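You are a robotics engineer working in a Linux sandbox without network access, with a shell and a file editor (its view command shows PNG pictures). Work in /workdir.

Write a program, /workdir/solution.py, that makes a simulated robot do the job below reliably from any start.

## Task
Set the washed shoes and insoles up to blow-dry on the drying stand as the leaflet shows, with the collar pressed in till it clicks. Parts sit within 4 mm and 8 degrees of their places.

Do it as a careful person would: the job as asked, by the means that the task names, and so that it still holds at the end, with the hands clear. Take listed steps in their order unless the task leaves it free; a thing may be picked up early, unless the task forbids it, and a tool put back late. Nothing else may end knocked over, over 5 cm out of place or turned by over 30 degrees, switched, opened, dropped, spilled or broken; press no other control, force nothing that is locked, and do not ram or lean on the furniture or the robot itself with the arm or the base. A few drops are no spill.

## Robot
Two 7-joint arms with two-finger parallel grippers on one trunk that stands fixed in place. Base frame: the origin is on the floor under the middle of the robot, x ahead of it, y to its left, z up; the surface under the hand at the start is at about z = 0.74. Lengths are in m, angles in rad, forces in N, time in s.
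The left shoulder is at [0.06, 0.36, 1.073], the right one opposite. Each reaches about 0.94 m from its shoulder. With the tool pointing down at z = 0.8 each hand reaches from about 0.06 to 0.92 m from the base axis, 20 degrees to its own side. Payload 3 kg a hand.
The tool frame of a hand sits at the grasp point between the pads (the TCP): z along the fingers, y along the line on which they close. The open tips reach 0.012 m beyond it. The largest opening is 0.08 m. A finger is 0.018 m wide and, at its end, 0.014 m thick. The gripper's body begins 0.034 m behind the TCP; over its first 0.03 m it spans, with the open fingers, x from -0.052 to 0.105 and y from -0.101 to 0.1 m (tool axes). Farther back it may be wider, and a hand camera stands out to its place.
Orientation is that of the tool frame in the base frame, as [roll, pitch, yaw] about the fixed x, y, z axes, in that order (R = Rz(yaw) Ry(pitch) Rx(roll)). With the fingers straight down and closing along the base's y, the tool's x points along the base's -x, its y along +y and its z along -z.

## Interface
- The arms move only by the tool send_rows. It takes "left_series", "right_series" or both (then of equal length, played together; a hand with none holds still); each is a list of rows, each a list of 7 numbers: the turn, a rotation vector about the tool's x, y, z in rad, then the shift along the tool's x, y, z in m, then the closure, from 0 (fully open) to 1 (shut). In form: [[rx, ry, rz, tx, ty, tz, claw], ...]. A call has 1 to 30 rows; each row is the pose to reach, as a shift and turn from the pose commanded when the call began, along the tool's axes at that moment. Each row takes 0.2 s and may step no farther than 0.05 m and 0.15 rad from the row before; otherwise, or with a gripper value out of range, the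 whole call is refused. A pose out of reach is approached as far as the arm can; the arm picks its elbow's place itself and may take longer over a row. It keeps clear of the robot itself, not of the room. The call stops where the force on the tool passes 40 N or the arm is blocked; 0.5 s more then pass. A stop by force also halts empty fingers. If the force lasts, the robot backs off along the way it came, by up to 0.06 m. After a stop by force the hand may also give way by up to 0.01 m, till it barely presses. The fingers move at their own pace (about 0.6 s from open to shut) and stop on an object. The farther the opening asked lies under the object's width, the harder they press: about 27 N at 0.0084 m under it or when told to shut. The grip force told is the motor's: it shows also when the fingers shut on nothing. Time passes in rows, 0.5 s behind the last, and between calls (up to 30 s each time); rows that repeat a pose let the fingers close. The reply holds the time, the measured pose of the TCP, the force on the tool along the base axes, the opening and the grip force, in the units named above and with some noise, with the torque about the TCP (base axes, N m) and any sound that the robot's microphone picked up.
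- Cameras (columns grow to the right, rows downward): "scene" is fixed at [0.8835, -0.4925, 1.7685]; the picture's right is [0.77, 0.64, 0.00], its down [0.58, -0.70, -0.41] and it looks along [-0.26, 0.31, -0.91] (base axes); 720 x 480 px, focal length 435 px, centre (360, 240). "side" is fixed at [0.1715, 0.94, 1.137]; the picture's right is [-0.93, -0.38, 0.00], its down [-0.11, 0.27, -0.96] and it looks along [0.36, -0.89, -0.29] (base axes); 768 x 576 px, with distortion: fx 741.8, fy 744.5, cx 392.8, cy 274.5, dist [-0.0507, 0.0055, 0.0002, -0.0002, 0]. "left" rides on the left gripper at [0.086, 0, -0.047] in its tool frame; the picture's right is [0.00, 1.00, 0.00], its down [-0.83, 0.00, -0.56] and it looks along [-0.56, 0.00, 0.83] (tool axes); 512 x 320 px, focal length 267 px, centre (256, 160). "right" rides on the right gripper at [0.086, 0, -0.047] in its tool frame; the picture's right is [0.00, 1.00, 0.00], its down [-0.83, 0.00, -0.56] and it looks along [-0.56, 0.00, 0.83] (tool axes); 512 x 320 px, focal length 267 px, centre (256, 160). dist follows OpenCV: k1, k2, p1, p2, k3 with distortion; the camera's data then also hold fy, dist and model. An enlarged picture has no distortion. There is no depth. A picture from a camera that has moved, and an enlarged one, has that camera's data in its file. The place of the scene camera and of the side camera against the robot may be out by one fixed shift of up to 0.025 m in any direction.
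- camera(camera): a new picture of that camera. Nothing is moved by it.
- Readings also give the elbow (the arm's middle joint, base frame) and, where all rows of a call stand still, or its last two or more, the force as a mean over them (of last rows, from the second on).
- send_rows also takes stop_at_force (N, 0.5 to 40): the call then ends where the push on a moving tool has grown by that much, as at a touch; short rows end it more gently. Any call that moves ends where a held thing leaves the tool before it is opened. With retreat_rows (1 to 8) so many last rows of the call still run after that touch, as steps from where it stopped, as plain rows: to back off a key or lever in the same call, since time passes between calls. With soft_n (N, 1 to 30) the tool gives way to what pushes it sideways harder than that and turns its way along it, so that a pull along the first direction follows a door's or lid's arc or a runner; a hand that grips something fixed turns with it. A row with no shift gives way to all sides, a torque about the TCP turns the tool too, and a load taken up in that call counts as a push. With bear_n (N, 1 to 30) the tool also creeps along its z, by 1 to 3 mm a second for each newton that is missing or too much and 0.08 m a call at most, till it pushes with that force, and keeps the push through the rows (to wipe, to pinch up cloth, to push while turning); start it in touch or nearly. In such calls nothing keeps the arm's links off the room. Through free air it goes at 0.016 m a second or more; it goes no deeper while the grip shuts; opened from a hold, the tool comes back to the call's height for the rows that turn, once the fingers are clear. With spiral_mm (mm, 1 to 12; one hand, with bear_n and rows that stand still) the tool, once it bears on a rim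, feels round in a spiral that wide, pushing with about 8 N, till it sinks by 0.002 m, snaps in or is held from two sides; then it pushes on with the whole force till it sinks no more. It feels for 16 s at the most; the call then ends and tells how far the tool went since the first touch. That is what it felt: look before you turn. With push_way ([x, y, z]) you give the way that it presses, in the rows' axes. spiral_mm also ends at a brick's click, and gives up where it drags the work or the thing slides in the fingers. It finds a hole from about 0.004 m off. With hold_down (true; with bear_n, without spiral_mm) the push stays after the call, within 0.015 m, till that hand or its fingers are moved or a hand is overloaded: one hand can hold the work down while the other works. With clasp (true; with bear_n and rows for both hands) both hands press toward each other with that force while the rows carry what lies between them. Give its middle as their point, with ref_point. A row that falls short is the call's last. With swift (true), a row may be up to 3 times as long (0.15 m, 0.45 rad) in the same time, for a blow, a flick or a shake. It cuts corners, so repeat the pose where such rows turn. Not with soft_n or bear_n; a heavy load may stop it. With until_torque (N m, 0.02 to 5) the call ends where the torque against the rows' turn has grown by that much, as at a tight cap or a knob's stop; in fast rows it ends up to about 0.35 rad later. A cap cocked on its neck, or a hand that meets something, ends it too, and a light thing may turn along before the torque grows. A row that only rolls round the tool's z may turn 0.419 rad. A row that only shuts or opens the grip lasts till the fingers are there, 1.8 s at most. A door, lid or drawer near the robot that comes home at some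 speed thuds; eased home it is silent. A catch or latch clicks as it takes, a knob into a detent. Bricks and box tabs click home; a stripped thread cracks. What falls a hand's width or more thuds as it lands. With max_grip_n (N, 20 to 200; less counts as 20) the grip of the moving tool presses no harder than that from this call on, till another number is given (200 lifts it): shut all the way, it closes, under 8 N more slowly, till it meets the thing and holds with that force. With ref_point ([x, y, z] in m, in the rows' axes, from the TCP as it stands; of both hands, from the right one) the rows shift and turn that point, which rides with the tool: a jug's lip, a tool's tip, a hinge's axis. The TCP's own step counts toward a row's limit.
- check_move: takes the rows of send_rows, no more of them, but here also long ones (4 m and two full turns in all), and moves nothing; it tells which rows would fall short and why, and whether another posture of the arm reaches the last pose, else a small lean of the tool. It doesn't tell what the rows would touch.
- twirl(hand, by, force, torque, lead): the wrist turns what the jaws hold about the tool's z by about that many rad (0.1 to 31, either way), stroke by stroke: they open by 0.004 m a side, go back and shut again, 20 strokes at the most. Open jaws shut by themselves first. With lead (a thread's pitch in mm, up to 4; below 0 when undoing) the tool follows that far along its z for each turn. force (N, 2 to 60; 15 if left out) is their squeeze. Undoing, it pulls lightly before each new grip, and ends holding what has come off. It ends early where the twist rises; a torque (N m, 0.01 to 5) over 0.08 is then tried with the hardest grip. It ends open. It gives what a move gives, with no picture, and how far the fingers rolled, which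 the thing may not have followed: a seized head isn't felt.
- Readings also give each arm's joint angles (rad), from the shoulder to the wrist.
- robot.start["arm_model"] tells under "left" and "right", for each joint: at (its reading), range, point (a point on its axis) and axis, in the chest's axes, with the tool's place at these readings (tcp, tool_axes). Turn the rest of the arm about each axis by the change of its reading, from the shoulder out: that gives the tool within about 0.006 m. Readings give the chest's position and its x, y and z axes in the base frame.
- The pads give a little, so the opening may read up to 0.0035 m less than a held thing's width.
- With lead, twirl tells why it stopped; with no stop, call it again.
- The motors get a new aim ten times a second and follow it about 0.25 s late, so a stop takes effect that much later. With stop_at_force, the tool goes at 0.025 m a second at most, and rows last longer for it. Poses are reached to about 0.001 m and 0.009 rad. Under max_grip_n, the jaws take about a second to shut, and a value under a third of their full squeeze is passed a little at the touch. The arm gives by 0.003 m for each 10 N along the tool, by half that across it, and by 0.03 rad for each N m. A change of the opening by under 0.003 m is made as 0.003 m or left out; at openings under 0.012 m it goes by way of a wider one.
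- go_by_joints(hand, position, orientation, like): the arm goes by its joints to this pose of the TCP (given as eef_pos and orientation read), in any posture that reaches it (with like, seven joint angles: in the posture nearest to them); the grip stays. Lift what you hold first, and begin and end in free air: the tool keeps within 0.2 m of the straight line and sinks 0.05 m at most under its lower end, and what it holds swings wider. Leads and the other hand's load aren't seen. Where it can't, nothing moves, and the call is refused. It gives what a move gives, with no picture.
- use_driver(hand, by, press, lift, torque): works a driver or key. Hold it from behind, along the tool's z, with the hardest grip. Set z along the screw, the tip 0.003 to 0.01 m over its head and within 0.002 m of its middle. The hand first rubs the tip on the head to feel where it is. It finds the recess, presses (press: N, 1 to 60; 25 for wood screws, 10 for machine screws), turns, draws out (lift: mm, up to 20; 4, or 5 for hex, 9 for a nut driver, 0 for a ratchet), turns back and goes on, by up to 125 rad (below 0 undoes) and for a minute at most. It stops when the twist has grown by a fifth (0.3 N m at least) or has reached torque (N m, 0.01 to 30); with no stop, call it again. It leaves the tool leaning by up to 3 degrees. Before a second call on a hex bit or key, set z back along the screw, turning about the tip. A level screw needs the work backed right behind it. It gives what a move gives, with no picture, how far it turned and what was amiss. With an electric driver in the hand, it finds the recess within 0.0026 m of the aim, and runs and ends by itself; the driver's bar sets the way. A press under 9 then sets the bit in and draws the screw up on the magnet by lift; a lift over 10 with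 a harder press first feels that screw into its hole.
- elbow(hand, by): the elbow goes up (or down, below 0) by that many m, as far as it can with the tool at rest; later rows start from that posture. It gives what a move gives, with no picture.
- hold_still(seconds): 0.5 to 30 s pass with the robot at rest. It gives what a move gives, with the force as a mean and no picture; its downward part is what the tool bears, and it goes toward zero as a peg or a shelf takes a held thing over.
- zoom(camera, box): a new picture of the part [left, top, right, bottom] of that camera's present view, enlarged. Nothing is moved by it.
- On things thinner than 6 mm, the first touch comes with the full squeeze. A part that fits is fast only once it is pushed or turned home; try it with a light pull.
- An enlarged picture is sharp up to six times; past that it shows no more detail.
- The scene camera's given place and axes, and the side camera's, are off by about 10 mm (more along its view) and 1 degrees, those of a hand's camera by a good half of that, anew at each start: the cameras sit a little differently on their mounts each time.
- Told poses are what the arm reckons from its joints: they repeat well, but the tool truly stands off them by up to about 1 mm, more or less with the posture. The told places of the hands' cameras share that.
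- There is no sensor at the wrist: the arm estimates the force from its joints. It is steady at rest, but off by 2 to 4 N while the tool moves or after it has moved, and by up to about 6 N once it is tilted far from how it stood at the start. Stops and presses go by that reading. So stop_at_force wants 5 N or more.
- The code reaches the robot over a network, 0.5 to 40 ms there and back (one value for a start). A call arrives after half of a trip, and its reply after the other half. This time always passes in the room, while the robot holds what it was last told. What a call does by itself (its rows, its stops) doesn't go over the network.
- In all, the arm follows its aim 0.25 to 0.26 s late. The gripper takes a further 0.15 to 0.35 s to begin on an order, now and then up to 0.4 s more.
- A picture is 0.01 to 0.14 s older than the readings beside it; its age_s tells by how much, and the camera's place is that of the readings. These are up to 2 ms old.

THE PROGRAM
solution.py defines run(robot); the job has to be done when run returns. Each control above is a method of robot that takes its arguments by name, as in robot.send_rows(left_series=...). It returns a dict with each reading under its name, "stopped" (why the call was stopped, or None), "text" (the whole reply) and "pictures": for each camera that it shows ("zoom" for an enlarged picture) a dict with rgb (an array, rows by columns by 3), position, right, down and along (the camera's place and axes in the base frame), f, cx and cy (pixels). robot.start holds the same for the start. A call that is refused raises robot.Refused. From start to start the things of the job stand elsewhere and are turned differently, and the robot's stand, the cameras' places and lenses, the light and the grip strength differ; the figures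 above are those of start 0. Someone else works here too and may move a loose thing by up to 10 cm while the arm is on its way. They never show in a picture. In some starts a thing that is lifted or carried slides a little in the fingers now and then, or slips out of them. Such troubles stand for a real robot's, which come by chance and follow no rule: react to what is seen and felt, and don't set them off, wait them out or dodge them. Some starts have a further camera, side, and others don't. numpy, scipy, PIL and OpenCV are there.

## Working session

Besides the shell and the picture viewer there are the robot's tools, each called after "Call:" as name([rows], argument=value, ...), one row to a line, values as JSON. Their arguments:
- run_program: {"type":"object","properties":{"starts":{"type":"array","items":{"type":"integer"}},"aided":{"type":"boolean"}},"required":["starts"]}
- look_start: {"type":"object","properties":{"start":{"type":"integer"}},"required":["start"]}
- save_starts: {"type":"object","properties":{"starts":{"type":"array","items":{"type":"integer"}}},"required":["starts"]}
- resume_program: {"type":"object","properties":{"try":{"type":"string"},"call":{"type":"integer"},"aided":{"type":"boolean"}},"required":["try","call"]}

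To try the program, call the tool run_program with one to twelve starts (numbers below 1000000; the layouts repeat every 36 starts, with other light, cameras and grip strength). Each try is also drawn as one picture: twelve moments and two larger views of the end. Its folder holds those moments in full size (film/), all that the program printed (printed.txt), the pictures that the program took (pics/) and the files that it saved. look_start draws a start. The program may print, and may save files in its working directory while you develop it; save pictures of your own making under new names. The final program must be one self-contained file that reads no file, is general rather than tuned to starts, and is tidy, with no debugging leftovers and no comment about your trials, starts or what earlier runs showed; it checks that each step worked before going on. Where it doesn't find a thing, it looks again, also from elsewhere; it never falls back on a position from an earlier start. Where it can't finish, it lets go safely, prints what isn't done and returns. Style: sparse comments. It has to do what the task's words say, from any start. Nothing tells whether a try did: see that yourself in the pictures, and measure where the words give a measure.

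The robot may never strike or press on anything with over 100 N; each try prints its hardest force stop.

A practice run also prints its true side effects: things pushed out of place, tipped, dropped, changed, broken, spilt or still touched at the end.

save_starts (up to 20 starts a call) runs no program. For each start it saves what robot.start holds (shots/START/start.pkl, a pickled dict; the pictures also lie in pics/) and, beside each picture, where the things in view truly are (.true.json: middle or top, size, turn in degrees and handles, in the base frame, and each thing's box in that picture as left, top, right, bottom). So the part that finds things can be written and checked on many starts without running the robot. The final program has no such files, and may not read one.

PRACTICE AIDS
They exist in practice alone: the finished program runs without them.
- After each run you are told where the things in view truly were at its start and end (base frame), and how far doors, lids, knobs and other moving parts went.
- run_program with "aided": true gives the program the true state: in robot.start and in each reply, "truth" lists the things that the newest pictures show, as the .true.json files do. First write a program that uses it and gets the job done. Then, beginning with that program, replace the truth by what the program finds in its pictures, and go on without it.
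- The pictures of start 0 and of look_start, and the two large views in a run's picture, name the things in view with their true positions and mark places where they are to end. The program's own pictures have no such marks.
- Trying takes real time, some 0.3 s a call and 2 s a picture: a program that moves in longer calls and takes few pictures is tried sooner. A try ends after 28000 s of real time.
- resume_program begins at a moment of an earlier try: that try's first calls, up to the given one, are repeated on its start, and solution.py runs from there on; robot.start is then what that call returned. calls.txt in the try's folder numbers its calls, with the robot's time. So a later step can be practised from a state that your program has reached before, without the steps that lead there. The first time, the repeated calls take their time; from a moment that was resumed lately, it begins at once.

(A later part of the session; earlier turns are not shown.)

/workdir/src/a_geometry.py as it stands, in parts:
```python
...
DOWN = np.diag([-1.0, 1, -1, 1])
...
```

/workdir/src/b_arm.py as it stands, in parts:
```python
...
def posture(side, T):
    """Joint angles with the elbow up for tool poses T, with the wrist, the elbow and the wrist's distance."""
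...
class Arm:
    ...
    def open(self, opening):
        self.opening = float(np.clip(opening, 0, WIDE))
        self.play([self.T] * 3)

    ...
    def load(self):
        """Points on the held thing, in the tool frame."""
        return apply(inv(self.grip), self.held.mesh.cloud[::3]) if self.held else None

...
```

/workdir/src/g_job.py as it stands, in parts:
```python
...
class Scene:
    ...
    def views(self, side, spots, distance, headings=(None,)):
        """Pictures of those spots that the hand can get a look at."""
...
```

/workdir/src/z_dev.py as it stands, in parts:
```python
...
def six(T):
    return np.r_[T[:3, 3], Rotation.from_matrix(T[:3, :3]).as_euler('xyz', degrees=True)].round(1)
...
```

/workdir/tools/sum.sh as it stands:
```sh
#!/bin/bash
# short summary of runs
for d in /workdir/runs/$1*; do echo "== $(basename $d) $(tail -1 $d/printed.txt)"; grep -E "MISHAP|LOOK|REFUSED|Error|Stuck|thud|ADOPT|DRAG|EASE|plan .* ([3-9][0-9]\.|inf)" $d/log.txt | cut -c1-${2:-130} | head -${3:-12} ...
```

Call:
run_program(starts=[50,37,52,53,54,56,58,59,43,46,48,49], aided=true)

```text
start 50: the program ran to its end; ended at 1192 s after 784 calls; force stops 0; side effects: none; picture: runs/043_start50/film.png
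truly, at the start (base frame, m): drying stand middle [0.563, -0.086, 0.761], turned -20.0 degrees; washed green shoe middle [0.494, 0.156, 0.774], turned 8.0 degrees; washed insole middle [0.721, 0.206, 0.782], turned -88.0 degrees; pipe joiner middle [0.61, -0.558, 0.771], turned -98.0 degrees; air spout middle [0.385, -0.525, 0.768], turned -176.0 degrees; washed green shoe middle [0.582, 0.318, 0.774], turned -44.0 degrees; washed insole middle [0.761, 0.207, 0.782], turned -88.0 degrees; pipe joiner middle [0.679, -0.451, 0.771], turned -70.0 degrees; air spout middle [0.644, -0.352, 0.768], turned -75.0 degrees; scent cartridge middle [0.428, -0.375, 0.751], turned -133.0 degrees; travel hair dryer middle [0.885, -0.451, 0.762], turned -63.0 degrees; dryer collar middle [0.554, -0.403, 0.76], turned 172.0 degrees; wooden insole holder middle [0.742, 0.207, 0.76], turned -88.0 degrees; leaflet middle [0.917, -0.082, 0.873], turned -88.0 degrees; wooden dryer holder middle [0.738, -0.34, 0.758], turned -90.0 degrees
truly, at the end (base frame, m): drying stand middle [0.564, -0.086, 0.761], turned -20.0 degrees; washed green shoe middle [0.492, -0.106, 0.786], turned -20.0 degrees; washed insole middle [0.47, -0.162, 0.784], turned -20.0 degrees; pipe joiner middle [0.611, -0.15, 0.789], turned -55.0 degrees; air spout middle [0.574, -0.137, 0.822], turned -20.0 degrees; washed green shoe middle [0.523, -0.025, 0.786], turned -20.0 degrees; washed insole middle [0.542, 0.033, 0.784], turned -20.0 degrees; pipe joiner middle [0.642, -0.068, 0.789], turned -1.0 degrees; air spout middle [0.605, -0.054, 0.822], turned -21.0 degrees; scent cartridge middle [0.687, -0.132, 0.769], turned 160.0 degrees; travel hair dryer middle [0.73, -0.146, 0.855], turned -19.0 degrees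; dryer collar middle [0.687, -0.132, 0.794], turned -164.0 degrees; wooden dryer holder middle [0.738, -0.34, 0.758], turned -90.0 degrees
All parts are in place.
sho 1.5/0/0 sho 0.9/0/0 ins 2.3/0/4 ins 2.2/0/5 joi 1.9/0/2 joi 1.0/0/2 spo 4.4/0/4 spo 3.8/-1/4 car 1.4/0/0 col 1.3/0/0 dry 2.1/1/2
real 833 robot 1192 calls 783 q3 0.91

start 37: the program ran to its end; ended at 736 s after 535 calls; force stops 0; side effects: none; picture: runs/043_start37/film.png
truly, at the start (base frame, m): drying stand middle [0.676, -0.043, 0.761], turned -94.0 degrees; washed green shoe middle [0.442, 0.276, 0.774], turned 86.0 degrees; washed insole middle [0.764, 0.294, 0.782], turned -93.0 degrees; pipe joiner middle [0.627, -0.291, 0.771], turned 7.0 degrees; air spout middle [0.588, -0.534, 0.768], turned -28.0 degrees; washed green shoe middle [0.639, 0.277, 0.774], turned -63.0 degrees; washed insole middle [0.804, 0.292, 0.782], turned -93.0 degrees; pipe joiner middle [0.45, -0.309, 0.771], turned 118.0 degrees; air spout middle [0.467, -0.064, 0.768], turned 178.0 degrees; scent cartridge middle [0.538, -0.296, 0.751], turned 53.0 degrees; travel hair dryer middle [0.765, -0.454, 0.761], turned 96.0 degrees; dryer collar middle [0.591, -0.429, 0.76], turned -85.0 degrees; wooden dryer holder middle [0.738, -0.29, 0.758], turned -90.0 degrees; wooden insole holder middle [0.785, 0.293, 0.76], turned -93.0 degrees
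truly, at the end (base frame, m): drying stand middle [0.676, -0.043, 0.761], turned -94.0 degrees; washed green shoe middle [0.637, 0.019, 0.786], turned -94.0 degrees; washed insole middle [0.577, 0.023, 0.784], turned -94.0 degrees; pipe joiner middle [0.717, -0.113, 0.789], turned 27.0 degrees; air spout middle [0.63, -0.068, 0.822], turned -92.0 degrees; washed green shoe middle [0.723, 0.012, 0.786], turned -94.0 degrees; washed insole middle [0.78, 0.015, 0.784], turned -94.0 degrees; pipe joiner middle [0.629, -0.108, 0.789], turned 142.0 degrees; air spout middle [0.718, -0.074, 0.822], turned -93.0 degrees; scent cartridge middle [0.667, -0.176, 0.769], turned 86.0 degrees; travel hair dryer middle [0.664, -0.22, 0.855], turned -95.0 degrees; dryer collar middle [0.668, -0.175, 0.794], turned -45.0 degrees
Not in place: insole
sho 1.0/0/0 sho 1.8/0/0 ins 1.9/0/5 ins 5.4/0/5 joi 1.7/0/3 joi 2.1/0/2 spo 3.4/2/4 spo 3.5/1/4 car 1.4/0/0 col 1.2/0/0 dry 3.0/-1/2
real 596 robot 736 calls 534 q3 0.88

start 52: the program ran to its end; ended at 820 s after 597 calls; force stops 0; side effects: none; picture: runs/043_start52/film.png
truly, at the start (base frame, m): drying stand middle [0.642, -0.113, 0.761], turned 175.0 degrees; washed green shoe middle [0.522, 0.156, 0.774], turned 39.0 degrees; washed insole middle [0.82, 0.207, 0.782], turned -88.0 degrees; pipe joiner middle [0.753, -0.322, 0.771], turned -90.0 degrees; air spout middle [0.523, -0.327, 0.768], turned 61.0 degrees; washed green shoe middle [0.697, 0.285, 0.774], turned -88.0 degrees; washed insole middle [0.86, 0.208, 0.782], turned -88.0 degrees; pipe joiner middle [0.813, -0.425, 0.771], turned -36.0 degrees; air spout middle [0.658, -0.304, 0.768], turned 24.0 degrees; scent cartridge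 middle [0.668, -0.545, 0.751], turned 75.0 degrees; travel hair dryer middle [0.859, -0.524, 0.762], turned -55.0 degrees; dryer collar middle [0.655, -0.445, 0.76], turned -35.0 degrees
truly, at the end (base frame, m): drying stand middle [0.642, -0.113, 0.761], turned 175.0 degrees; washed green shoe middle [0.699, -0.163, 0.786], turned 175.0 degrees; washed insole middle [0.713, -0.016, 0.784], turned 175.0 degrees; pipe joiner middle [0.571, -0.151, 0.789], turned -73.0 degrees; air spout middle [0.618, -0.067, 0.822], turned 174.0 degrees; washed green shoe middle [0.704, -0.074, 0.786], turned 174.0 degrees; washed insole middle [0.695, -0.219, 0.784], turned 175.0 degrees; pipe joiner middle [0.579, -0.063, 0.789], turned -29.0 degrees; air spout middle [0.61, -0.154, 0.822], turned 175.0 degrees; scent cartridge middle [0.51, -0.101, 0.769], turned 175.0 degrees; travel hair dryer middle [0.467, -0.097, 0.856], turned 174.0 degrees; dryer collar middle [0.511, -0.102, 0.794], turned -58.0 degrees
All parts are in place.
sho 1.3/-1/0 sho 1.9/0/0 ins 2.0/0/3 ins 2.3/0/3 joi 0.9/0/2 joi 0.6/0/2 spo 3.6/-1/4 spo 3.3/0/4 car 0.7/0/0 col 0.7/0/0 dry 1.4/-1/1
real 565 robot 820 calls 596 q3 1.08

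start 53: the program ran to its end; ended at 1036 s after 791 calls; force stops 0; side effects: none; picture: runs/043_start53/film.png
truly, at the start (base frame, m): drying stand middle [0.609, 0.018, 0.761], turned -93.0 degrees; washed green shoe middle [0.336, 0.065, 0.774], turned -79.0 degrees; washed insole middle [0.753, 0.349, 0.782], turned -89.0 degrees; pipe joiner middle [0.77, -0.127, 0.771], turned -130.0 degrees; air spout middle [0.57, -0.237, 0.768], turned -100.0 degrees; washed green shoe middle [0.651, 0.311, 0.774], turned -117.0 degrees; washed insole middle [0.793, 0.35, 0.782], turned -89.0 degrees; pipe joiner middle [0.509, -0.209, 0.771], turned 28.0 degrees; air spout middle [0.397, -0.116, 0.768], turned 0.0 degrees; scent cartridge middle [0.385, -0.276, 0.751], turned -167.0 degrees; travel hair dryer middle [0.754, -0.408, 0.761], turned -160.0 degrees; dryer collar middle [0.552, -0.463, 0.76], turned 127.0 degrees; wooden dryer holder middle [0.701, -0.301, 0.758], turned -90.0 degrees; wooden insole holder middle [0.775, 0.349, 0.76], turned -89.0 degrees; leaflet middle [0.925, -0.006, 0.873], turned -91.0 degrees
truly, at the end (base frame, m): drying stand middle [0.609, 0.018, 0.761], turned -93.0 degrees; washed green shoe middle [0.656, 0.074, 0.786], turned -94.0 degrees; washed insole middle [0.509, 0.086, 0.784], turned -93.0 degrees; pipe joiner middle [0.561, -0.046, 0.789], turned -105.0 degrees; air spout middle [0.652, -0.013, 0.822], turned -95.0 degrees; washed green shoe middle [0.569, 0.08, 0.786], turned -93.0 degrees; washed insole middle [0.716, 0.073, 0.784], turned -93.0 degrees; pipe joiner middle [0.649, -0.052, 0.789], turned 37.0 degrees; air spout middle [0.563, -0.007, 0.822], turned -93.0 degrees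; scent cartridge middle [0.6, -0.112, 0.769], turned -93.0 degrees; travel hair dryer middle [0.599, -0.158, 0.855], turned -93.0 degrees; dryer collar middle [0.601, -0.113, 0.794], turned 167.0 degrees; wooden dryer holder middle [0.701, -0.301, 0.758], turned -90.0 degrees
All parts are in place.
sho 1.0/0/0 sho 1.3/-1/0 ins 2.6/0/3 ins 1.7/0/4 joi 1.7/0/3 joi 0.4/0/2 spo 4.0/0/4 spo 3.1/-2/4 car 2.8/0/0 col 1.4/0/0 dry 2.0/0/2
real 720 robot 1036 calls 790 q3 0.72

start 54: the program ran to its end; ended at 1004 s after 727 calls; force stops 0; side effects: none; picture: runs/043_start54/film.png
truly, at the start (base frame, m): drying stand middle [0.596, -0.043, 0.761], turned -91.0 degrees; washed green shoe middle [0.461, 0.257, 0.774], turned -72.0 degrees; washed insole middle [0.716, 0.265, 0.782], turned -90.0 degrees; pipe joiner middle [0.73, -0.448, 0.771], turned 3.0 degrees; air spout middle [0.543, -0.396, 0.768], turned 174.0 degrees; washed green shoe middle [0.604, 0.24, 0.774], turned -85.0 degrees; washed insole middle [0.756, 0.265, 0.782], turned -90.0 degrees; pipe joiner middle [0.42, 0.036, 0.771], turned -117.0 degrees; air spout middle [0.681, -0.535, 0.768], turned 155.0 degrees; scent cartridge middle [0.342, -0.158, 0.751], turned 88.0 degrees; travel hair dryer middle [0.907, -0.336, 0.761], turned 47.0 degrees; dryer collar middle [0.416, -0.42, 0.76], turned 88.0 degrees; wooden insole holder middle [0.738, 0.265, 0.76], turned -90.0 degrees; leaflet middle [0.91, 0.004, 0.873], turned -94.0 degrees; wooden dryer holder middle [0.755, -0.342, 0.758], turned -71.0 degrees
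truly, at the end (base frame, m): drying stand middle [0.596, -0.043, 0.761], turned -91.0 degrees; washed green shoe middle [0.641, 0.015, 0.786], turned -93.0 degrees; washed insole middle [0.493, 0.018, 0.784], turned -91.0 degrees; pipe joiner middle [0.638, -0.111, 0.789], turned 33.0 degrees; air spout middle [0.64, -0.071, 0.822], turned -92.0 degrees; washed green shoe middle [0.554, 0.017, 0.786], turned -91.0 degrees; washed insole middle [0.701, 0.016, 0.784], turned -91.0 degrees; pipe joiner middle [0.551, -0.109, 0.789], turned -125.0 degrees; air spout middle [0.552, -0.069, 0.822], turned -92.0 degrees; scent cartridge middle [0.594, -0.175, 0.769], turned 89.0 degrees; travel hair dryer middle [0.591, -0.219, 0.855], turned -92.0 degrees; dryer collar middle [0.593, -0.175, 0.794], turned 132.0 degrees
All parts are in place.
sho 1.1/0/0 sho 0.9/-2/0 ins 2.2/0/5 ins 1.8/0/4 joi 1.2/0/3 joi 1.1/0/3 spo 4.5/-1/4 spo 4.1/-1/4 car 0.4/0/0 col 0.7/0/0 dry 2.6/-1/2
real 724 robot 1004 calls 726 q3 1.08

start 56: the program ran to its end; ended at 824 s after 644 calls; force stops 0; side effects: none; picture: runs/043_start56/film.png
truly, at the start (base frame, m): drying stand middle [0.66, 0.073, 0.761], turned -87.0 degrees; washed green shoe middle [0.426, 0.48, 0.774], turned 4.0 degrees; washed insole middle [0.786, 0.38, 0.782], turned -100.0 degrees; pipe joiner middle [0.447, 0.014, 0.771], turned -19.0 degrees; air spout middle [0.531, -0.283, 0.768], turned -101.0 degrees; washed green shoe middle [0.612, 0.411, 0.774], turned -85.0 degrees; washed insole middle [0.825, 0.374, 0.782], turned -100.0 degrees; pipe joiner middle [0.413, -0.102, 0.771], turned -149.0 degrees; air spout middle [0.593, -0.184, 0.768], turned -100.0 degrees; scent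 cartridge middle [0.481, -0.108, 0.751], turned -2.0 degrees; travel hair dryer middle [0.722, -0.22, 0.817], turned -91.0 degrees; dryer collar middle [0.637, -0.435, 0.76], turned -70.0 degrees; wooden dryer holder middle [0.723, -0.175, 0.758], turned -91.0 degrees; leaflet middle [0.91, -0.036, 0.873], turned -89.0 degrees; wooden insole holder middle [0.807, 0.377, 0.76], turned -100.0 degrees
truly, at the end (base frame, m): drying stand middle [0.66, 0.073, 0.761], turned -87.0 degrees; washed green shoe middle [0.701, 0.135, 0.786], turned -87.0 degrees; washed insole middle [0.553, 0.127, 0.784], turned -87.0 degrees; pipe joiner middle [0.708, 0.008, 0.789], turned -8.0 degrees; air spout middle [0.706, 0.048, 0.822], turned -87.0 degrees; washed green shoe middle [0.614, 0.13, 0.786], turned -86.0 degrees; washed insole middle [0.757, 0.138, 0.784], turned -87.0 degrees; pipe joiner middle [0.62, 0.003, 0.789], turned -146.0 degrees; air spout middle [0.617, 0.043, 0.822], turned -86.0 degrees; scent cartridge middle [0.668, -0.059, 0.769], turned -87.0 degrees; travel hair dryer middle [0.669, -0.103, 0.855], turned -87.0 degrees; dryer collar middle [0.667, -0.059, 0.794], turned -35.0 degrees
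All parts are in place.
sho 1.2/1/0 sho 0.5/0/0 ins 2.0/0/5 ins 2.3/0/3 joi 0.4/0/2 joi 0.8/0/3 spo 3.8/1/4 spo 4.0/0/4 car 1.1/0/0 col 0.2/0/0 dry 1.8/0/2
real 590 robot 824 calls 643 q3 0.64

start 58: the program ran to its end; ended at 2197 s after 1402 calls; force stops 4, the hardest at 42 N; side effects: none; picture: runs/043_start58/film.png
truly, at the start (base frame, m): drying stand middle [0.627, 0.02, 0.761], turned -90.0 degrees; washed green shoe middle [0.417, 0.279, 0.774], turned -109.0 degrees; washed insole middle [0.739, 0.335, 0.782], turned -95.0 degrees; pipe joiner middle [0.477, -0.269, 0.772], turned -118.0 degrees; air spout middle [0.779, -0.092, 0.768], turned -82.0 degrees; washed green shoe middle [0.639, 0.34, 0.774], turned -105.0 degrees; washed insole middle [0.779, 0.332, 0.782], turned -95.0 degrees; pipe joiner middle [0.582, -0.386, 0.771], turned 61.0 degrees; air spout middle [0.411, -0.096, 0.768], turned -78.0 degrees; scent cartridge middle [0.428, -0.193, 0.751], turned 80.0 degrees; travel hair dryer middle [0.462, -0.33, 0.761], turned -23.0 degrees; dryer collar middle [0.835, -0.272, 0.76], turned 100.0 degrees; wooden dryer holder middle [0.738, -0.24, 0.758], turned -90.0 degrees; wooden insole holder middle [0.761, 0.334, 0.76], turned -95.0 degrees
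truly, at the end (base frame, m): drying stand middle [0.627, 0.02, 0.761], turned -90.0 degrees; washed green shoe middle [0.672, 0.08, 0.786], turned -90.0 degrees; washed insole middle [0.524, 0.081, 0.784], turned -90.0 degrees; pipe joiner middle [0.583, -0.047, 0.789], turned -34.0 degrees; air spout middle [0.672, -0.008, 0.822], turned -90.0 degrees; washed green shoe middle [0.583, 0.079, 0.786], turned -90.0 degrees; washed insole middle [0.731, 0.081, 0.784], turned -90.0 degrees; pipe joiner middle [0.671, -0.047, 0.789], turned 90.0 degrees; air spout middle [0.584, -0.008, 0.822], turned -91.0 degrees; scent cartridge middle [0.628, -0.111, 0.769], turned 90.0 degrees; travel hair dryer middle [0.628, -0.156, 0.855], turned -89.0 degrees; dryer collar middle [0.628, -0.112, 0.794], turned 39.0 degrees
All parts are in place.
sho 0.7/0/0 sho 1.2/0/0 ins 1.1/0/3 ins 1.9/0/5 joi 1.0/0/3 joi 1.0/0/2 spo 3.7/-1/4 spo 3.7/0/4 car 1.4/0/0 col 1.0/0/0 dry 1.9/1/2
real 1360 robot 2197 calls 1401 q3 0.84

start 59: the program ran to its end; ended at 713 s after 574 calls; force stops 1, the hardest at 40 N; side effects: none; picture: runs/043_start59/film.png
truly, at the start (base frame, m): drying stand middle [0.62, 0.124, 0.761], turned -89.0 degrees; washed green shoe middle [0.326, 0.188, 0.774], turned -111.0 degrees; washed insole middle [0.709, 0.431, 0.782], turned -100.0 degrees; pipe joiner middle [0.787, 0.071, 0.771], turned 145.0 degrees; air spout middle [0.539, -0.356, 0.768], turned 179.0 degrees; washed green shoe middle [0.553, 0.442, 0.774], turned -77.0 degrees; washed insole middle [0.748, 0.424, 0.782], turned -100.0 degrees; pipe joiner middle [0.437, 0.106, 0.771], turned -168.0 degrees; air spout middle [0.485, -0.262, 0.768], turned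 -128.0 degrees; scent cartridge middle [0.523, -0.125, 0.751], turned -5.0 degrees; travel hair dryer middle [0.803, -0.261, 0.761], turned -100.0 degrees; dryer collar middle [0.651, -0.271, 0.76], turned -70.0 degrees; wooden dryer holder middle [0.734, -0.13, 0.758], turned -85.0 degrees; wooden insole holder middle [0.73, 0.427, 0.76], turned -100.0 degrees
truly, at the end (base frame, m): drying stand middle [0.62, 0.124, 0.761], turned -89.0 degrees; washed green shoe middle [0.575, 0.184, 0.786], turned -90.0 degrees; washed insole middle [0.52, 0.202, 0.793], turned -91.0 degrees; pipe joiner middle [0.578, 0.055, 0.789], turned 103.0 degrees; air spout middle [0.446, -0.029, 0.753], turned -13.0 degrees; washed green shoe middle [0.663, 0.184, 0.786], turned -90.0 degrees; washed insole middle [0.723, 0.186, 0.784], turned -89.0 degrees; pipe joiner middle [0.666, 0.057, 0.789], turned -146.0 degrees; air spout middle [0.664, 0.097, 0.822], turned -88.0 degrees; scent cartridge middle [0.523, -0.125, 0.751], turned -5.0 degrees; travel hair dryer middle [0.803, -0.261, 0.761], turned -100.0 degrees; dryer collar middle [0.655, -0.271, 0.76], turned -70.0 degrees; wooden dryer holder middle [0.734, -0.13, 0.758], turned -85.0 degrees
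Cannot go on: no clear way for the right hand
Not in place: spout, cartridge, collar, dryer
sho 1.3/-1/0 sho 0.6/-1/0 ins 2.4/0/5 ins 1.8/0/5 joi 0.8/0/0 joi 0.8/0/2 spo 87.6/1/4 spo 3.7/1/4 car 154.6/84/0 col 267.2/0/0 dry 292.7/-11/85
real 446 robot 712 calls 573 q3 1.14

start 43: the program ran to its end; ended at 855 s after 630 calls; force stops 0; side effects: none; picture: runs/043_start43/film.png
truly, at the start (base frame, m): drying stand middle [0.753, 0.018, 0.761], turned -91.0 degrees; washed green shoe middle [0.477, 0.273, 0.774], turned 11.0 degrees; washed insole middle [0.869, 0.342, 0.782], turned -85.0 degrees; pipe joiner middle [0.691, -0.467, 0.771], turned 16.0 degrees; air spout middle [0.7, -0.256, 0.768], turned -118.0 degrees; washed green shoe middle [0.674, 0.375, 0.774], turned 54.0 degrees; washed insole middle [0.908, 0.345, 0.782], turned -85.0 degrees; pipe joiner middle [0.56, -0.288, 0.771], turned 100.0 degrees; air spout middle [0.702, -0.346, 0.768], turned -177.0 degrees; scent cartridge middle [0.853, -0.436, 0.751], turned 152.0 degrees; travel hair dryer middle [0.842, -0.311, 0.761], turned 37.0 degrees; dryer collar middle [0.461, -0.159, 0.76], turned -56.0 degrees; wooden dryer holder middle [0.839, -0.239, 0.758], turned -90.0 degrees
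truly, at the end (base frame, m): drying stand middle [0.753, 0.018, 0.761], turned -91.0 degrees; washed green shoe middle [0.798, 0.077, 0.786], turned -91.0 degrees; washed insole middle [0.854, 0.078, 0.784], turned -91.0 degrees; pipe joiner middle [0.795, -0.05, 0.789], turned 55.0 degrees; air spout middle [0.797, -0.01, 0.822], turned -92.0 degrees; washed green shoe middle [0.71, 0.081, 0.786], turned -91.0 degrees; washed insole middle [0.65, 0.08, 0.784], turned -91.0 degrees; pipe joiner middle [0.707, -0.048, 0.789], turned 116.0 degrees; air spout middle [0.706, -0.009, 0.822], turned -89.0 degrees; travel hair dryer middle [0.749, -0.159, 0.855], turned -91.0 degrees; dryer collar middle [0.75, -0.114, 0.794], turned -60.0 degrees
All parts are in place.
sho 2.7/0/0 sho 0.5/0/0 ins 1.8/0/5 ins 2.9/0/5 joi 1.5/0/2 joi 1.1/0/3 spo 4.4/2/4 spo 4.1/-1/4 car 1.3/-1/0 col 0.7/0/0 dry 2.8/0/3
real 632 robot 854 calls 629 q3 0.79

start 46: the program ran to its end; ended at 1143 s after 780 calls; force stops 0; side effects: none; picture: runs/043_start46/film.png
truly, at the start (base frame, m): drying stand middle [0.677, -0.016, 0.761], turned 15.0 degrees; washed green shoe middle [0.728, 0.472, 0.774], turned 154.0 degrees; washed insole middle [0.866, 0.315, 0.782], turned -92.0 degrees; pipe joiner middle [0.518, -0.289, 0.771], turned 103.0 degrees; air spout middle [0.595, -0.438, 0.768], turned 71.0 degrees; washed green shoe middle [0.682, 0.261, 0.774], turned 120.0 degrees; washed insole middle [0.906, 0.313, 0.782], turned -92.0 degrees; pipe joiner middle [0.562, -0.241, 0.771], turned -177.0 degrees; air spout middle [0.714, -0.241, 0.768], turned 31.0 degrees; scent cartridge middle [0.685, -0.326, 0.751], turned -96.0 degrees; travel hair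 dryer middle [0.875, -0.322, 0.761], turned 12.0 degrees; dryer collar middle [0.813, -0.489, 0.76], turned 121.0 degrees
truly, at the end (base frame, m): drying stand middle [0.677, -0.015, 0.761], turned 15.0 degrees; washed green shoe middle [0.631, -0.074, 0.786], turned 16.0 degrees; washed insole middle [0.647, -0.132, 0.784], turned 15.0 degrees; pipe joiner middle [0.753, -0.04, 0.789], turned 117.0 degrees; air spout middle [0.692, 0.036, 0.822], turned 13.0 degrees; washed green shoe middle [0.609, 0.011, 0.786], turned 15.0 degrees; washed insole middle [0.592, 0.069, 0.784], turned 15.0 degrees; pipe joiner middle [0.73, 0.045, 0.789], turned -168.0 degrees; air spout middle [0.715, -0.049, 0.822], turned 14.0 degrees; scent cartridge middle [0.804, 0.019, 0.769], turned -165.0 degrees; travel hair dryer middle [0.847, 0.032, 0.855], turned 16.0 degrees; dryer collar middle [0.804, 0.02, 0.794], turned -129.0 degrees
All parts are in place.
sho 1.2/1/0 sho 1.5/0/0 ins 3.2/0/5 ins 1.1/0/5 joi 1.1/0/3 joi 1.3/0/2 spo 3.8/-1/4 spo 4.0/-2/4 car 0.6/0/0 col 1.0/0/0 dry 2.4/1/2
real 733 robot 1143 calls 779 q3 0.81

start 48: the program ran to its end; ended at 894 s after 666 calls; force stops 0; side effects: none; picture: runs/043_start48/film.png
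truly, at the start (base frame, m): drying stand middle [0.765, 0.013, 0.761], turned -85.0 degrees; washed green shoe middle [0.46, 0.228, 0.774], turned -28.0 degrees; washed insole middle [0.814, 0.309, 0.782], turned -90.0 degrees; pipe joiner middle [0.574, 0.115, 0.771], turned -91.0 degrees; air spout middle [0.592, -0.325, 0.768], turned -48.0 degrees; washed green shoe middle [0.644, 0.312, 0.774], turned -89.0 degrees; washed insole middle [0.854, 0.309, 0.782], turned -90.0 degrees; pipe joiner middle [0.63, -0.233, 0.771], turned 101.0 degrees; air spout middle [0.487, -0.419, 0.768], turned -57.0 degrees; scent cartridge middle [0.749, -0.208, 0.751], turned -77.0 degrees; travel hair dryer middle [0.531, -0.104, 0.761], turned -150.0 degrees; dryer collar middle [0.728, -0.367, 0.76], turned 41.0 degrees; wooden dryer holder middle [0.838, -0.24, 0.758], turned -90.0 degrees; wooden insole holder middle [0.835, 0.309, 0.76], turned -90.0 degrees
truly, at the end (base frame, m): drying stand middle [0.766, 0.013, 0.761], turned -85.0 degrees; washed green shoe middle [0.717, 0.069, 0.786], turned -85.0 degrees; washed insole middle [0.861, 0.083, 0.784], turned -85.0 degrees; pipe joiner middle [0.816, -0.05, 0.789], turned -108.0 degrees; air spout middle [0.812, -0.011, 0.822], turned -85.0 degrees; washed green shoe middle [0.804, 0.074, 0.786], turned -87.0 degrees; washed insole middle [0.658, 0.064, 0.784], turned -85.0 degrees; pipe joiner middle [0.728, -0.057, 0.789], turned 106.0 degrees; air spout middle [0.725, -0.018, 0.822], turned -86.0 degrees; scent cartridge middle [0.777, -0.118, 0.769], turned -85.0 degrees; travel hair dryer middle [0.78, -0.163, 0.855], turned -86.0 degrees; dryer collar middle [0.777, -0.118, 0.794], turned 70.0 degrees
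All parts are in place.
sho 0.7/0/0 sho 2.3/-2/0 ins 1.1/0/5 ins 2.1/0/5 joi 1.6/0/3 joi 0.9/0/2 spo 4.1/-1/4 spo 3.6/0/4 car 0.8/0/0 col 0.7/0/0 dry 2.6/-1/2
real 635 robot 894 calls 665 q3 0.71

start 49: the program ran to its end; ended at 841 s after 601 calls; force stops 0; side effects: none; picture: runs/043_start49/film.png
truly, at the start (base frame, m): drying stand middle [0.621, 0.084, 0.761], turned 7.0 degrees; washed green shoe middle [0.42, 0.351, 0.774], turned -75.0 degrees; washed insole middle [0.773, 0.367, 0.782], turned -105.0 degrees; pipe joiner middle [0.539, -0.131, 0.771], turned -124.0 degrees; air spout middle [0.524, -0.359, 0.768], turned 97.0 degrees; washed green shoe middle [0.602, 0.352, 0.774], turned -114.0 degrees; washed insole middle [0.812, 0.357, 0.782], turned -105.0 degrees; pipe joiner middle [0.564, -0.454, 0.771], turned 137.0 degrees; air spout middle [0.608, -0.209, 0.768], turned -166.0 degrees; scent cartridge middle [0.388, -0.093, 0.751], turned 48.0 degrees; travel hair dryer middle [0.747, -0.347, 0.761], turned -167.0 degrees; dryer collar middle [0.386, -0.296, 0.76], turned -144.0 degrees; wooden dryer holder middle [0.738, -0.19, 0.758], turned -90.0 degrees; leaflet middle [0.917, 0.03, 0.873], turned -90.0 degrees
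truly, at the end (base frame, m): drying stand middle [0.621, 0.084, 0.761], turned 7.0 degrees; washed green shoe middle [0.566, 0.033, 0.786], turned 7.0 degrees; washed insole middle [0.549, 0.18, 0.784], turned 7.0 degrees; pipe joiner middle [0.693, 0.048, 0.789], turned -128.0 degrees; air spout middle [0.654, 0.044, 0.822], turned 7.0 degrees; washed green shoe middle [0.556, 0.12, 0.786], turned 7.0 degrees; washed insole middle [0.573, -0.027, 0.784], turned 7.0 degrees; pipe joiner middle [0.682, 0.136, 0.789], turned 164.0 degrees; air spout middle [0.644, 0.131, 0.822], turned 6.0 degrees; scent cartridge middle [0.751, 0.099, 0.769], turned -173.0 degrees; travel hair dryer middle [0.796, 0.104, 0.855], turned 7.0 degrees; dryer collar middle [0.752, 0.099, 0.794], turned -111.0 degrees
All parts are in place.
sho 1.3/0/0 sho 0.8/0/0 ins 2.2/0/5 ins 1.9/0/5 joi 1.1/0/2 joi 1.1/0/2 spo 3.6/0/4 spo 3.2/-1/4 car 1.5/0/0 col 1.1/0/0 dry 2.3/0/2
real 645 robot 841 calls 600 q3 0.54
```

```bash
cd /workdir; tools/sum.sh 043 170 14 | cut -c1-170
```

```text
== 043_start37 real 596 robot 736 calls 534 q3 0.88
[158 228s] plan insole inf 0 []
[350 483s] ADOPT
[429 571s] plan dryer 32.3 2 Stop
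== 043_start43 real 632 robot 854 calls 629 q3 0.79
[166 243s] plan insole 36.3 1 Stop
[206 293s] plan insole 51.6 1 Stop
[206 293s] plan insole 44.3 1 Stop
[387 511s] plan cartridge 34.0 1 Stop
[456 592s] plan dryer 30.0 2 Stop
[470 613s] MISHAP the dryer slipped out of the fingers
[530 698s] plan dryer 32.7 2 Stop
== 043_start46 real 733 robot 1143 calls 779 q3 0.81
[65 107s] MISHAP the shoe is not where it was
[115 180s] ADOPT
[145 215s] MISHAP the shoe slipped out of the fingers
[250 360s] plan insole inf 0 []
[250 360s] MISHAP there is no way to bring the insole to its place
[290 424s] plan insole 44.2 1 Stop
[451 632s] ADOPT
[470 660s] plan cartridge 41.3 2 Stop
[518 726s] MISHAP the cartridge slipped out of the fingers
[566 801s] ADOPT
[621 869s] plan dryer 45.7 1 Handover
[663 954s] ADOPT
[719 1040s] MISHAP the insole is not well between the fingers
== 043_start48 real 635 robot 894 calls 665 q3 0.71
[80 123s] ADOPT
[86 129s] ADOPT
[95 142s] ADOPT
[139 192s] plan insole 30.9 1 Stop
[178 245s] plan insole 46.8 1 Stop
[215 291s] plan insole inf 0 []
[479 606s] MISHAP the dryer slipped out of the fingers
[511 658s] plan dryer 30.3 2 Stop
== 043_start49 real 645 robot 841 calls 600 q3 0.54
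[354 439s] ADOPT
[450 561s] plan dryer 42.4 1 Handover
[498 663s] ADOPT
[511 682s] ADOPT
[522 715s] MISHAP the dryer does not go down into its place
[530 724s] ADOPT
== 043_start50 real 833 robot 1192 calls 783 q3 0.91
[440 573s] plan dryer 45.5 3 Stop
[514 716s] MISHAP the dryer does not go down into its place
[514 716s] plan dryer 31.7 2 InHand
[540 777s] MISHAP the dryer does not go down into its place
[540 777s] plan dryer 37.2 2 InHand
[551 797s] MISHAP the dryer has turned too far in the fingers
[551 797s] plan dryer 57.8 3 InHand
[626 944s] plan dryer 43.9 2 Stop
== 043_start52 real 565 robot 820 calls 596 q3 1.08
[199 265s] plan insole 38.5 1 Stop
[390 502s] MISHAP the cartridge is not well between the fingers
[493 643s] plan dryer 32.1 2 Stop
== 043_start53 real 720 robot 1036 calls 790 q3 0.72
[77 119s] ADOPT
[631 818s] ADOPT
[734 953s] plan shoe 30.7 1 Stop
== 043_start54 real 724 robot 1004 calls 726 q3 1.08
[80 122s] ADOPT
[201 269s] MISHAP the right arm did not get there: out of reach
[350 458s] ADOPT
[481 615s] plan dryer 47.1 3 Stop
[586 785s] ADOPT
[589 805s] MISHAP the dryer does not go down into its place
[603 824s] ADOPT
[610 834s] ADOPT
== 043_start56 real 590 robot 824 calls 643 q3 0.64
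[150 197s] ADOPT
[290 361s] MISHAP the insole slipped out of the fingers
== 043_start58 real 1360 robot 2197 calls 1401 q3 0.84
[120 166s] ADOPT
[367 466s] MISHAP the spout slipped out of the fingers
[397 514s] plan spout 47.1 1 Handover
[443 593s] ADOPT
[539 717s] MISHAP the collar is not where it was
[657 907s] MISHAP the dryer is not where it was
[705 991s] plan collar 51.5 1 Handover
[724 1035s] ADOPT
[728 1042s] MISHAP the left arm did not get there: stopped in row 6 (left hand): the force on the tool passed its limit at 41 N (the readings are from after the stop); th
[728 1042s] plan collar 35.9 1 Handover
[732 1052s] ADOPT
[736 1059s] ADOPT
[739 1067s] MISHAP the left arm did not get there: stopped in row 2 (left hand): the force on the tool passed its limit at 41 N (the readings are from after the stop); th
[739 1067s] plan collar 36.4 1 Handover
== 043_start59 real 446 robot 712 calls 573 q3 1.14
[206 249s] LOOK no clear way for the right hand
[286 338s] MISHAP the joiner slipped out of the fingers
[423 508s] ADOPT
[471 574s] MISHAP the spout slipped out of the fingers
[529 639s] plan spout 42.6 1 Handover
[563 686s] MISHAP no clear way for the right hand
[563 686s] MISHAP no clear way for the right hand
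[563 686s] MISHAP no clear way for the right hand
[567 694s] MISHAP the spout was not held well enough
[568 696s] MISHAP no clear way for the right hand
[569 699s] MISHAP no clear way for the right hand
[570 702s] MISHAP no clear way for the right hand
[571 705s] MISHAP no clear way for the right hand
[571 705s] MISHAP no clear way for the right hand
```

```bash
cd /workdir; d=runs/043_start59; n=$(grep -m1 "plan spout" $d/log.txt | awk -F'[][ ]' '{print $2}'); awk -F'[][ ]' -v n=$n '$2>=n' $d/log.txt | grep -vE "base shown|fit stand|regrip|END|TRUE|  open" | cut -c1-210 | tail -75
```

```text
[397 482s] TAKE right spout grasp [  17.    0.   47.    0.    0. -180.] opening 40 tool [ 474.6 -275.6   47.     0.    -0.    51.7]
[402 488s]   unwind right None [ 0.18 -0.29 -0.13  2.59 -0.05  0.84  0.43] -> [ 0.08 -0.29 -0.03  2.59 -0.01  0.84  0.4 ] off 0.2
[407 492s]  fit spout 1 q 0.84 [ 485.1 -261.9    0.    -0.     0.  -128.3] moved 0.4 0.1
[409 493s]  fit spout 1 q 0.88 [ 485.3 -261.9    0.    -0.     0.  -128.4] moved 0.1 0.1
[416 501s]  grip spout q 0.80 delta [ 0.6 -0.2 -0.2  0.  -0.  -0. ]
[416 501s] PUT [665.4  95.2  56.    0.   -0.  -88.9] tool [665.8  78.2 103.   -0.    0.   91.1] F [ 0.9 -3.7 -0.4]
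[423 508s] ADOPT
[426 517s]   unwind left None [-0.39 -0.49  1.14  2.77  0.03  0.13  0.78] -> [ 0.49 -0.23  0.11  2.67 -1.1   0.36  1.59] off 0.5
[428 518s] across spout 0.85 [-0.2 -0.   0.4 -0.  -0.1  0. ] truth-est [ 0.1 -0.  -0.7] tilt 12/12
[435 526s] across spout 0.85 [ 0.3  0.   0.9 -0.  -0.3  0. ] truth-est [ 1.2  0.6 -1.4] tilt 0/0
[440 535s] touch: left 0.0
[441 538s]   rows {'bear_n': 10} F [-1.8 -2.8  9.1] gap 0.0206 STOP  []
[441 538s] put: left -0.2
[446 541s]  fit spout 2 q 0.86 [665.1  94.9  53.8   0.2  -4.5 -88.1] moved 0.7 0.9
[446 541s] placed [-0.5  0.1  0.5  0.2 -0.5  0.7] [0.9 1. ] truth-est [ 0.2  0.1 -0.3] tilt 4/5
[446 541s] plan spout 12.1 1 Stop
[449 550s]   unwind left None [ 0.7  -0.89 -0.84  2.43 -0.62  1.43 -1.38] -> [-0.39 -0.55  0.01  2.48  0.01  1.2  -1.95] off 0.6
[450 550s] TAKE right spout grasp [  17.    0.   47.    0.    0. -180.] opening 40 tool [ 521.7 -355.4   47.    -0.     0.    -1.4]
[451 552s]   unwind right None [ 0.34  0.7   0.3   1.49 -0.02  0.87 -1.02] -> [ 0.54  0.68  0.04  1.48  0.2   0.88 -1.15] off 0.6
[454 556s]   unwind right None [ 0.55  0.35 -0.14  2.1   0.21  0.65 -0.64] -> [ 0.4   0.34  0.01  2.1   0.13  0.64 -0.58] off 0.2
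[457 559s]   unwind right None [ 0.33  0.15 -0.2   2.46  0.08  0.52 -0.13] -> [ 0.14  0.15 -0.01  2.46  0.02  0.53 -0.09] off 0.5
[459 560s]  fit spout 1 q 0.85 [ 538.9 -355.6    0.     0.    -0.   178.8] moved 0.3 0.2
[461 561s]  fit spout 1 q 0.86 [ 538.9 -355.6    0.     0.    -0.   178.8] moved 0.1 0.0
[468 570s]  grip spout q 0.79 delta [ 0.  -0.1 -0.  -0.1  0.3 -0. ]
[468 570s] PUT [577.   92.   56.    0.   -0.  -88.8] tool [577.4  75.  103.4  -0.    0.   91.2] F [ 1.3 -2.8  0.2]
[471 574s]   rows {} F [ 0.6 -4.5  2.4] gap 0.0 STOP stopped in row 3 (right hand): the force on the tool passed its limit at 40 N (the readings are from after the stop); the commanded pose is now the measured 
[471 574s] MISHAP the spout slipped out of the fingers
[476 581s]   unwind right None [-0.03  0.1   0.11  2.36 -0.02  0.69 -1.48] -> [-0.03  0.1   0.11  2.36 -0.02  0.69 -1.48] off 0.4
[478 583s]   unwind right None [-0.05  0.09  0.12  2.33 -0.02  0.72 -1.76] -> [-0.05  0.09  0.12  2.33 -0.02  0.72 -1.76] off 0.2
[479 583s] TRUTH off air spout 417.0 [ 584. -306.   13.] -1.0 92
[480 584s]   unwind right None [-0.05  0.09  0.12  2.33 -0.02  0.72 -1.76] -> [-0.05  0.09  0.12  2.33 -0.02  0.72 -1.76] off 0.0
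[484 588s]   unwind right None [-0.03  0.52  0.12  1.73  0.04  1.16 -2.5 ] -> [ 0.02  0.52  0.06  1.74  0.07  1.16 -2.52] off 0.1
[489 592s]   unwind right None [ 0.02  0.74  0.11  1.39  0.03  1.4  -2.88] -> [ 0.1   0.74  0.01  1.39  0.1   1.4  -2.92] off 0.2
[492 594s]  fit cartridge 3 q 0.90 [ 521.7 -124.7    0.     0.    -0.    -4.3] moved 2.1 0.7
[492 594s]  fit collar 3 q 0.98 [ 655.1 -271.4   -0.    -0.    -0.    40.8] moved 3.6 0.0
[492 594s] find spout 1.43 [ 583.8 -335.2   14.   -92.2   -2.1   -1. ]
[498 603s]   unwind right None [ 0.24  0.3  -0.16  2.19  0.06  0.7  -2.02] -> [ 0.07  0.3   0.01  2.19 -0.02  0.7  -1.97] off 0.5
[504 609s]   unwind right None [-0.07  0.53  0.11  1.85  0.02  1.05 -2.53] -> [-0.02  0.52  0.06  1.85  0.05  1.05 -2.55] off 0.4
[509 613s]   unwind right None [-0.05  0.67  0.11  1.63  0.01  1.25 -2.94] -> [ 0.04  0.66  0.01  1.63  0.08  1.25 -2.99] off 0.4
[513 616s] find spout 1.55 [ 583.6 -334.8   14.   -91.9   -2.2   -1. ]
[519 628s]   unwind right None [ 1.16  0.49 -0.37  1.81 -0.02  0.84  0.63] -> [ 0.82  0.46  0.    1.81 -0.24  0.85  0.77] off 0.3
[524 634s]   unwind right None [ 0.42  0.26  0.25  2.37 -0.08  0.1  -0.05] -> [ 0.65  0.25  0.06  2.37  0.18  0.1  -0.26] off 0.4
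[528 639s]   unwind right None [ 0.08  0.61  0.4   1.73  0.27  0.8  -1.6 ] -> [ 0.39  0.57  0.04  1.71  0.53  0.86 -1.75] off 0.6
[529 639s]  fit shoe 3 q 0.76 [576.1 185.   12.    0.   -0.  -89.9] moved 0.2 0.1
[529 639s]  fit shoe 3 q 0.87 [663.9 184.2  12.    0.   -0.  -90.2] moved 0.3 0.2
[529 639s]  fit insole 3 q 0.91 [518.3 180.7  12.    4.8   0.  -88.9] moved 0.2 0.1
[529 639s]  fit insole 3 q 0.84 [720.4 186.6  12.   -5.4   0.  -89.1] moved 0.4 0.3
[529 639s]  fit spout 3 q 0.86 [664.6  94.7  54.3  -0.3  -4.1 -88. ] moved 0.7 0.6
[529 639s] plan spout 42.6 1 Handover
[529 639s] TAKE right spout grasp [  37.5   -5.8   10.4 -180.   -75.   -90. ] opening 46 tool [ 621.  -324.8   20.9   -2.3  -13.    89.5]
[534 651s]   unwind right None [ 0.15  0.4  -0.14  2.19  0.54  0.58 -2.  ] -> [-0.06  0.39  0.06  2.2   0.41  0.55 -1.92] off 0.2
[536 652s]  fit spout 1 q 0.94 [ 583.4 -334.9   14.   -91.9   -2.2   -1.1] moved 0.2 0.1
[538 653s]  fit spout 1 q 0.93 [ 583.4 -335.    14.   -91.9   -2.2   -1.1] moved 0.0 0.0
[545 661s]  grip spout q 0.93 delta [ 0.4 -0.1 -0.1 -0.1 -0.3 -0.1]
[551 669s]   unwind right None [ 0.38  0.22  0.36  2.54  0.24 -0.32 -0.78] -> [ 0.64  0.21  0.03  2.55 -0.07 -0.32 -0.49] off 0.4
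[563 686s] MISHAP no clear way for the right hand
[563 686s] plan spout 12.0 1 InHand
[563 686s] MISHAP no clear way for the right hand
[563 686s] plan spout 12.0 1 InHand
[563 686s] MISHAP no clear way for the right hand
[563 686s] plan spout 12.0 1 InHand
[565 690s]   rows {'stop_at_force': 7} F [-3.6  3.7  1.5] gap 0.0203 STOP stopped in row 2 (left hand): FORCE []
[567 694s] MISHAP the spout was not held well enough
[568 696s] MISHAP no clear way for the right hand
[569 699s] MISHAP no clear way for the right hand
[570 702s] MISHAP no clear way for the right hand
[571 705s] MISHAP no clear way for the right hand
[571 705s] MISHAP no clear way for the right hand
[571 705s] MISHAP no clear way for the right hand
[571 705s] MISHAP no clear way for the right hand
[571 705s] MISHAP no clear way for the right hand
[571 705s] MISHAP no clear way for the right hand
[571 705s] MISHAP no clear way for the right hand
[571 705s] MISHAP no clear way for the right hand
[571 705s] MISHAP no clear way for the right hand
```

View /workdir/runs/043_start59/film.png

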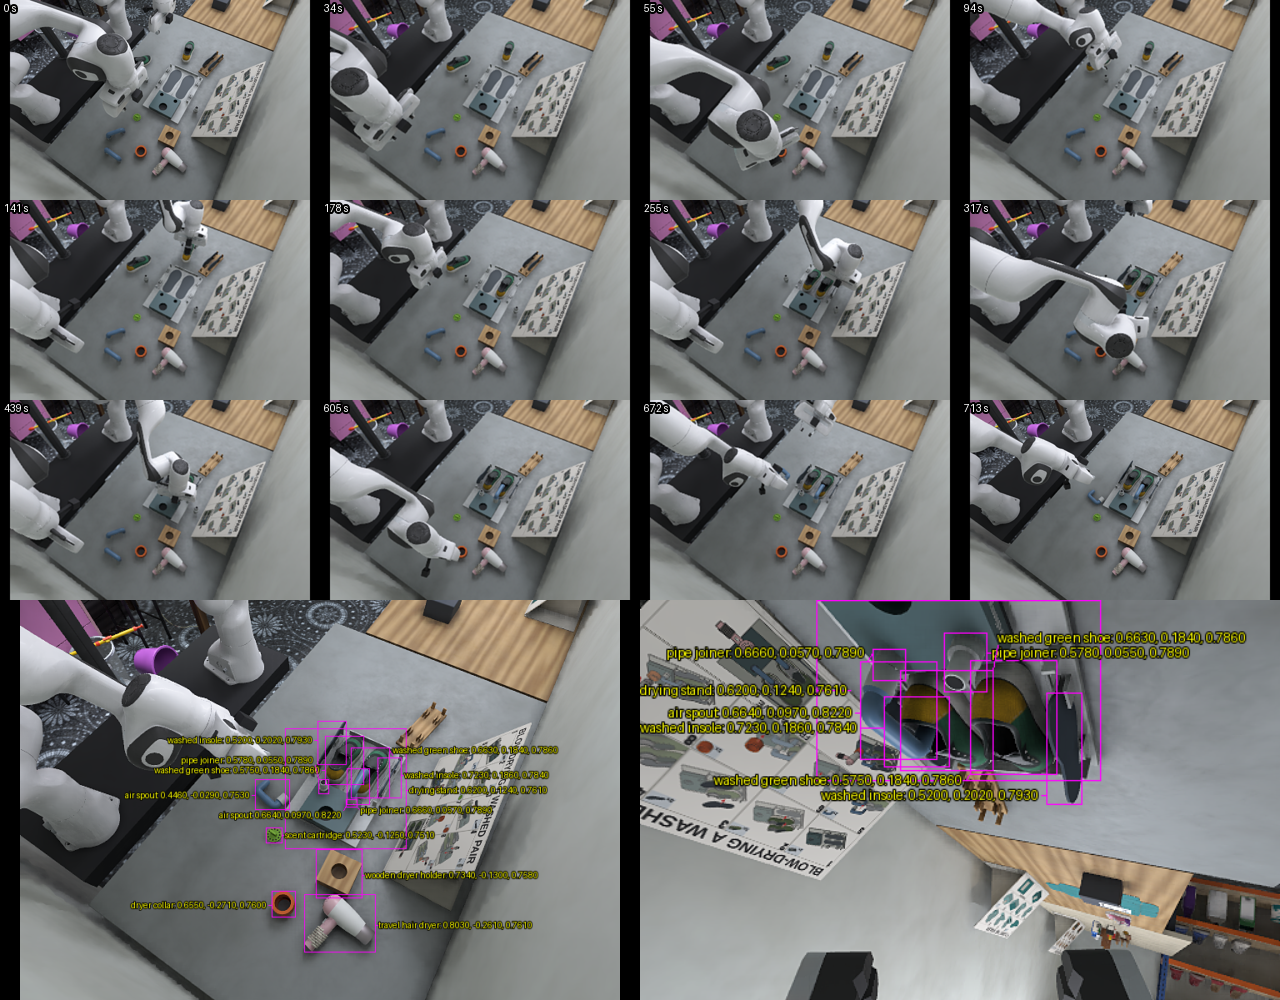

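```bash
cd /workdir; d=runs/043_start59; awk -F'[][ ]' '$2>=545 && $2<=571' $d/log.txt | cut -c1-210 | head -30;  awk -F'[][ ]' '$2>=198 && $2<=208' $d/log.txt | cut -c1-170; ls $d $d/film | grep -v fit_ | tr '\n' ' '; cat > tmp/q.py <<'EOF'
from tools.state import *
D=pickle.load(open('runs/043_start59/views.pkl','rb'))
for d in D:
    if 545<d['n']<575:
        j,w,e,s=posture(d['side'],d['T']); print(d['n'],d['side'],six(d['T']@DOWN),j.round(2),w.round(),e.round(),d['gap'])
EOF
./py tmp/q.py
```

```text
[545 661s]  grip spout q 0.93 delta [ 0.4 -0.1 -0.1 -0.1 -0.3 -0.1]
[551 669s]   unwind right None [ 0.38  0.22  0.36  2.54  0.24 -0.32 -0.78] -> [ 0.64  0.21  0.03  2.55 -0.07 -0.32 -0.49] off 0.4
[552 669s] regrip 0.64 0.97 [-0.7  0.1  0.4  1.   2.4 -0.8]
[555 674s] regrip 0.63 0.98 [-0.7  0.1  0.5  1.1  2.5 -0.4]
[560 682s]   open left 0 -> gap 20.3 F [-1.9  3.1  1.9] q [ 0.06  0.32  0.26  2.22  1.29  1.22 -1.27]
[562 684s]   open right 46 -> gap 46.1 F [-0.9 -2.5 -2.5] q [ 0.63  0.21  0.03  2.55 -0.07 -0.32 -0.48]
[563 686s] MISHAP no clear way for the right hand
[563 686s] plan spout 12.0 1 InHand
[563 686s] MISHAP no clear way for the right hand
[563 686s] plan spout 12.0 1 InHand
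[563 686s] MISHAP no clear way for the right hand
[563 686s] plan spout 12.0 1 InHand
[565 690s]   rows {'stop_at_force': 7} F [-3.6  3.7  1.5] gap 0.0203 STOP stopped in row 2 (left hand): FORCE []
[566 691s]   open left 34.3 -> gap 34.5 F [-4.6  3.3  3.4] q [ 0.11  0.5   0.34  2.28  1.42  1.06 -1.49]
[567 694s] MISHAP the spout was not held well enough
[568 696s] MISHAP no clear way for the right hand
[569 699s] MISHAP no clear way for the right hand
[570 702s] MISHAP no clear way for the right hand
[571 705s] MISHAP no clear way for the right hand
[571 705s] MISHAP no clear way for the right hand
[571 705s] MISHAP no clear way for the right hand
[571 705s] MISHAP no clear way for the right hand
[571 705s] MISHAP no clear way for the right hand
[571 705s] MISHAP no clear way for the right hand
[571 705s] MISHAP no clear way for the right hand
[571 705s] MISHAP no clear way for the right hand
[571 705s] MISHAP no clear way for the right hand
[200 244s]   open left 0 -> gap 3.5 F [-2.6 -1.   2.4] q [-0.1   0.84 -0.02  1.57  0.02  0.72 -1.88]
[201 244s]  grip insole q 0.96 delta [-0.  -0.1  0.   0.   0.  -0. ]
[201 244s] PUT [720.9 185.7  12.1  -6.   -0.  -88.9] tool [724.3 200.7  46.4  -6.   -0.  -88.9] F [-2.6 -1.   2.4]
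[205 249s] base shown 196
[205 249s]  fit stand 1 q 0.87 [620.  124.2  -0.    0.   -0.  -88.8] moved 1.1 0.0
[206 249s] LOOK no clear way for the right hand
runs/043_start59: calls.txt film film.png log.txt pics printed.txt solution.py views.pkl  runs/043_start59/film: 00_0s.png 01_34s.png 02_55s.png 03_94s.png 04_141s.png 05_178s.png 06_255s.png 07_317s.png 08_439s.png 09_605s.png 10_672s.png 11_713s.png 552 right [499.8   0.4 200.1 -22.8 -34.3  77.2] [ 0.67  0.21  0.    2.55 -0.05 -0.32 -0.5 ] [ 348. -131.  301.] [ 174. -269.  625.] 27.0
555 right [500.2   0.1 200.1 -22.8 -34.2  77.2] [ 0.67  0.21  0.    2.55 -0.05 -0.32 -0.5 ] [ 348. -131.  301.] [ 174. -269.  625.] 27.0
561 left [496.6  42.3 200.9 -68.  -18.9 -26.3] [ 0.31  0.31  0.    2.23  1.33  1.29 -1.25] [499. 220. 339.] [227. 307. 608.] 20.299999999999997
```

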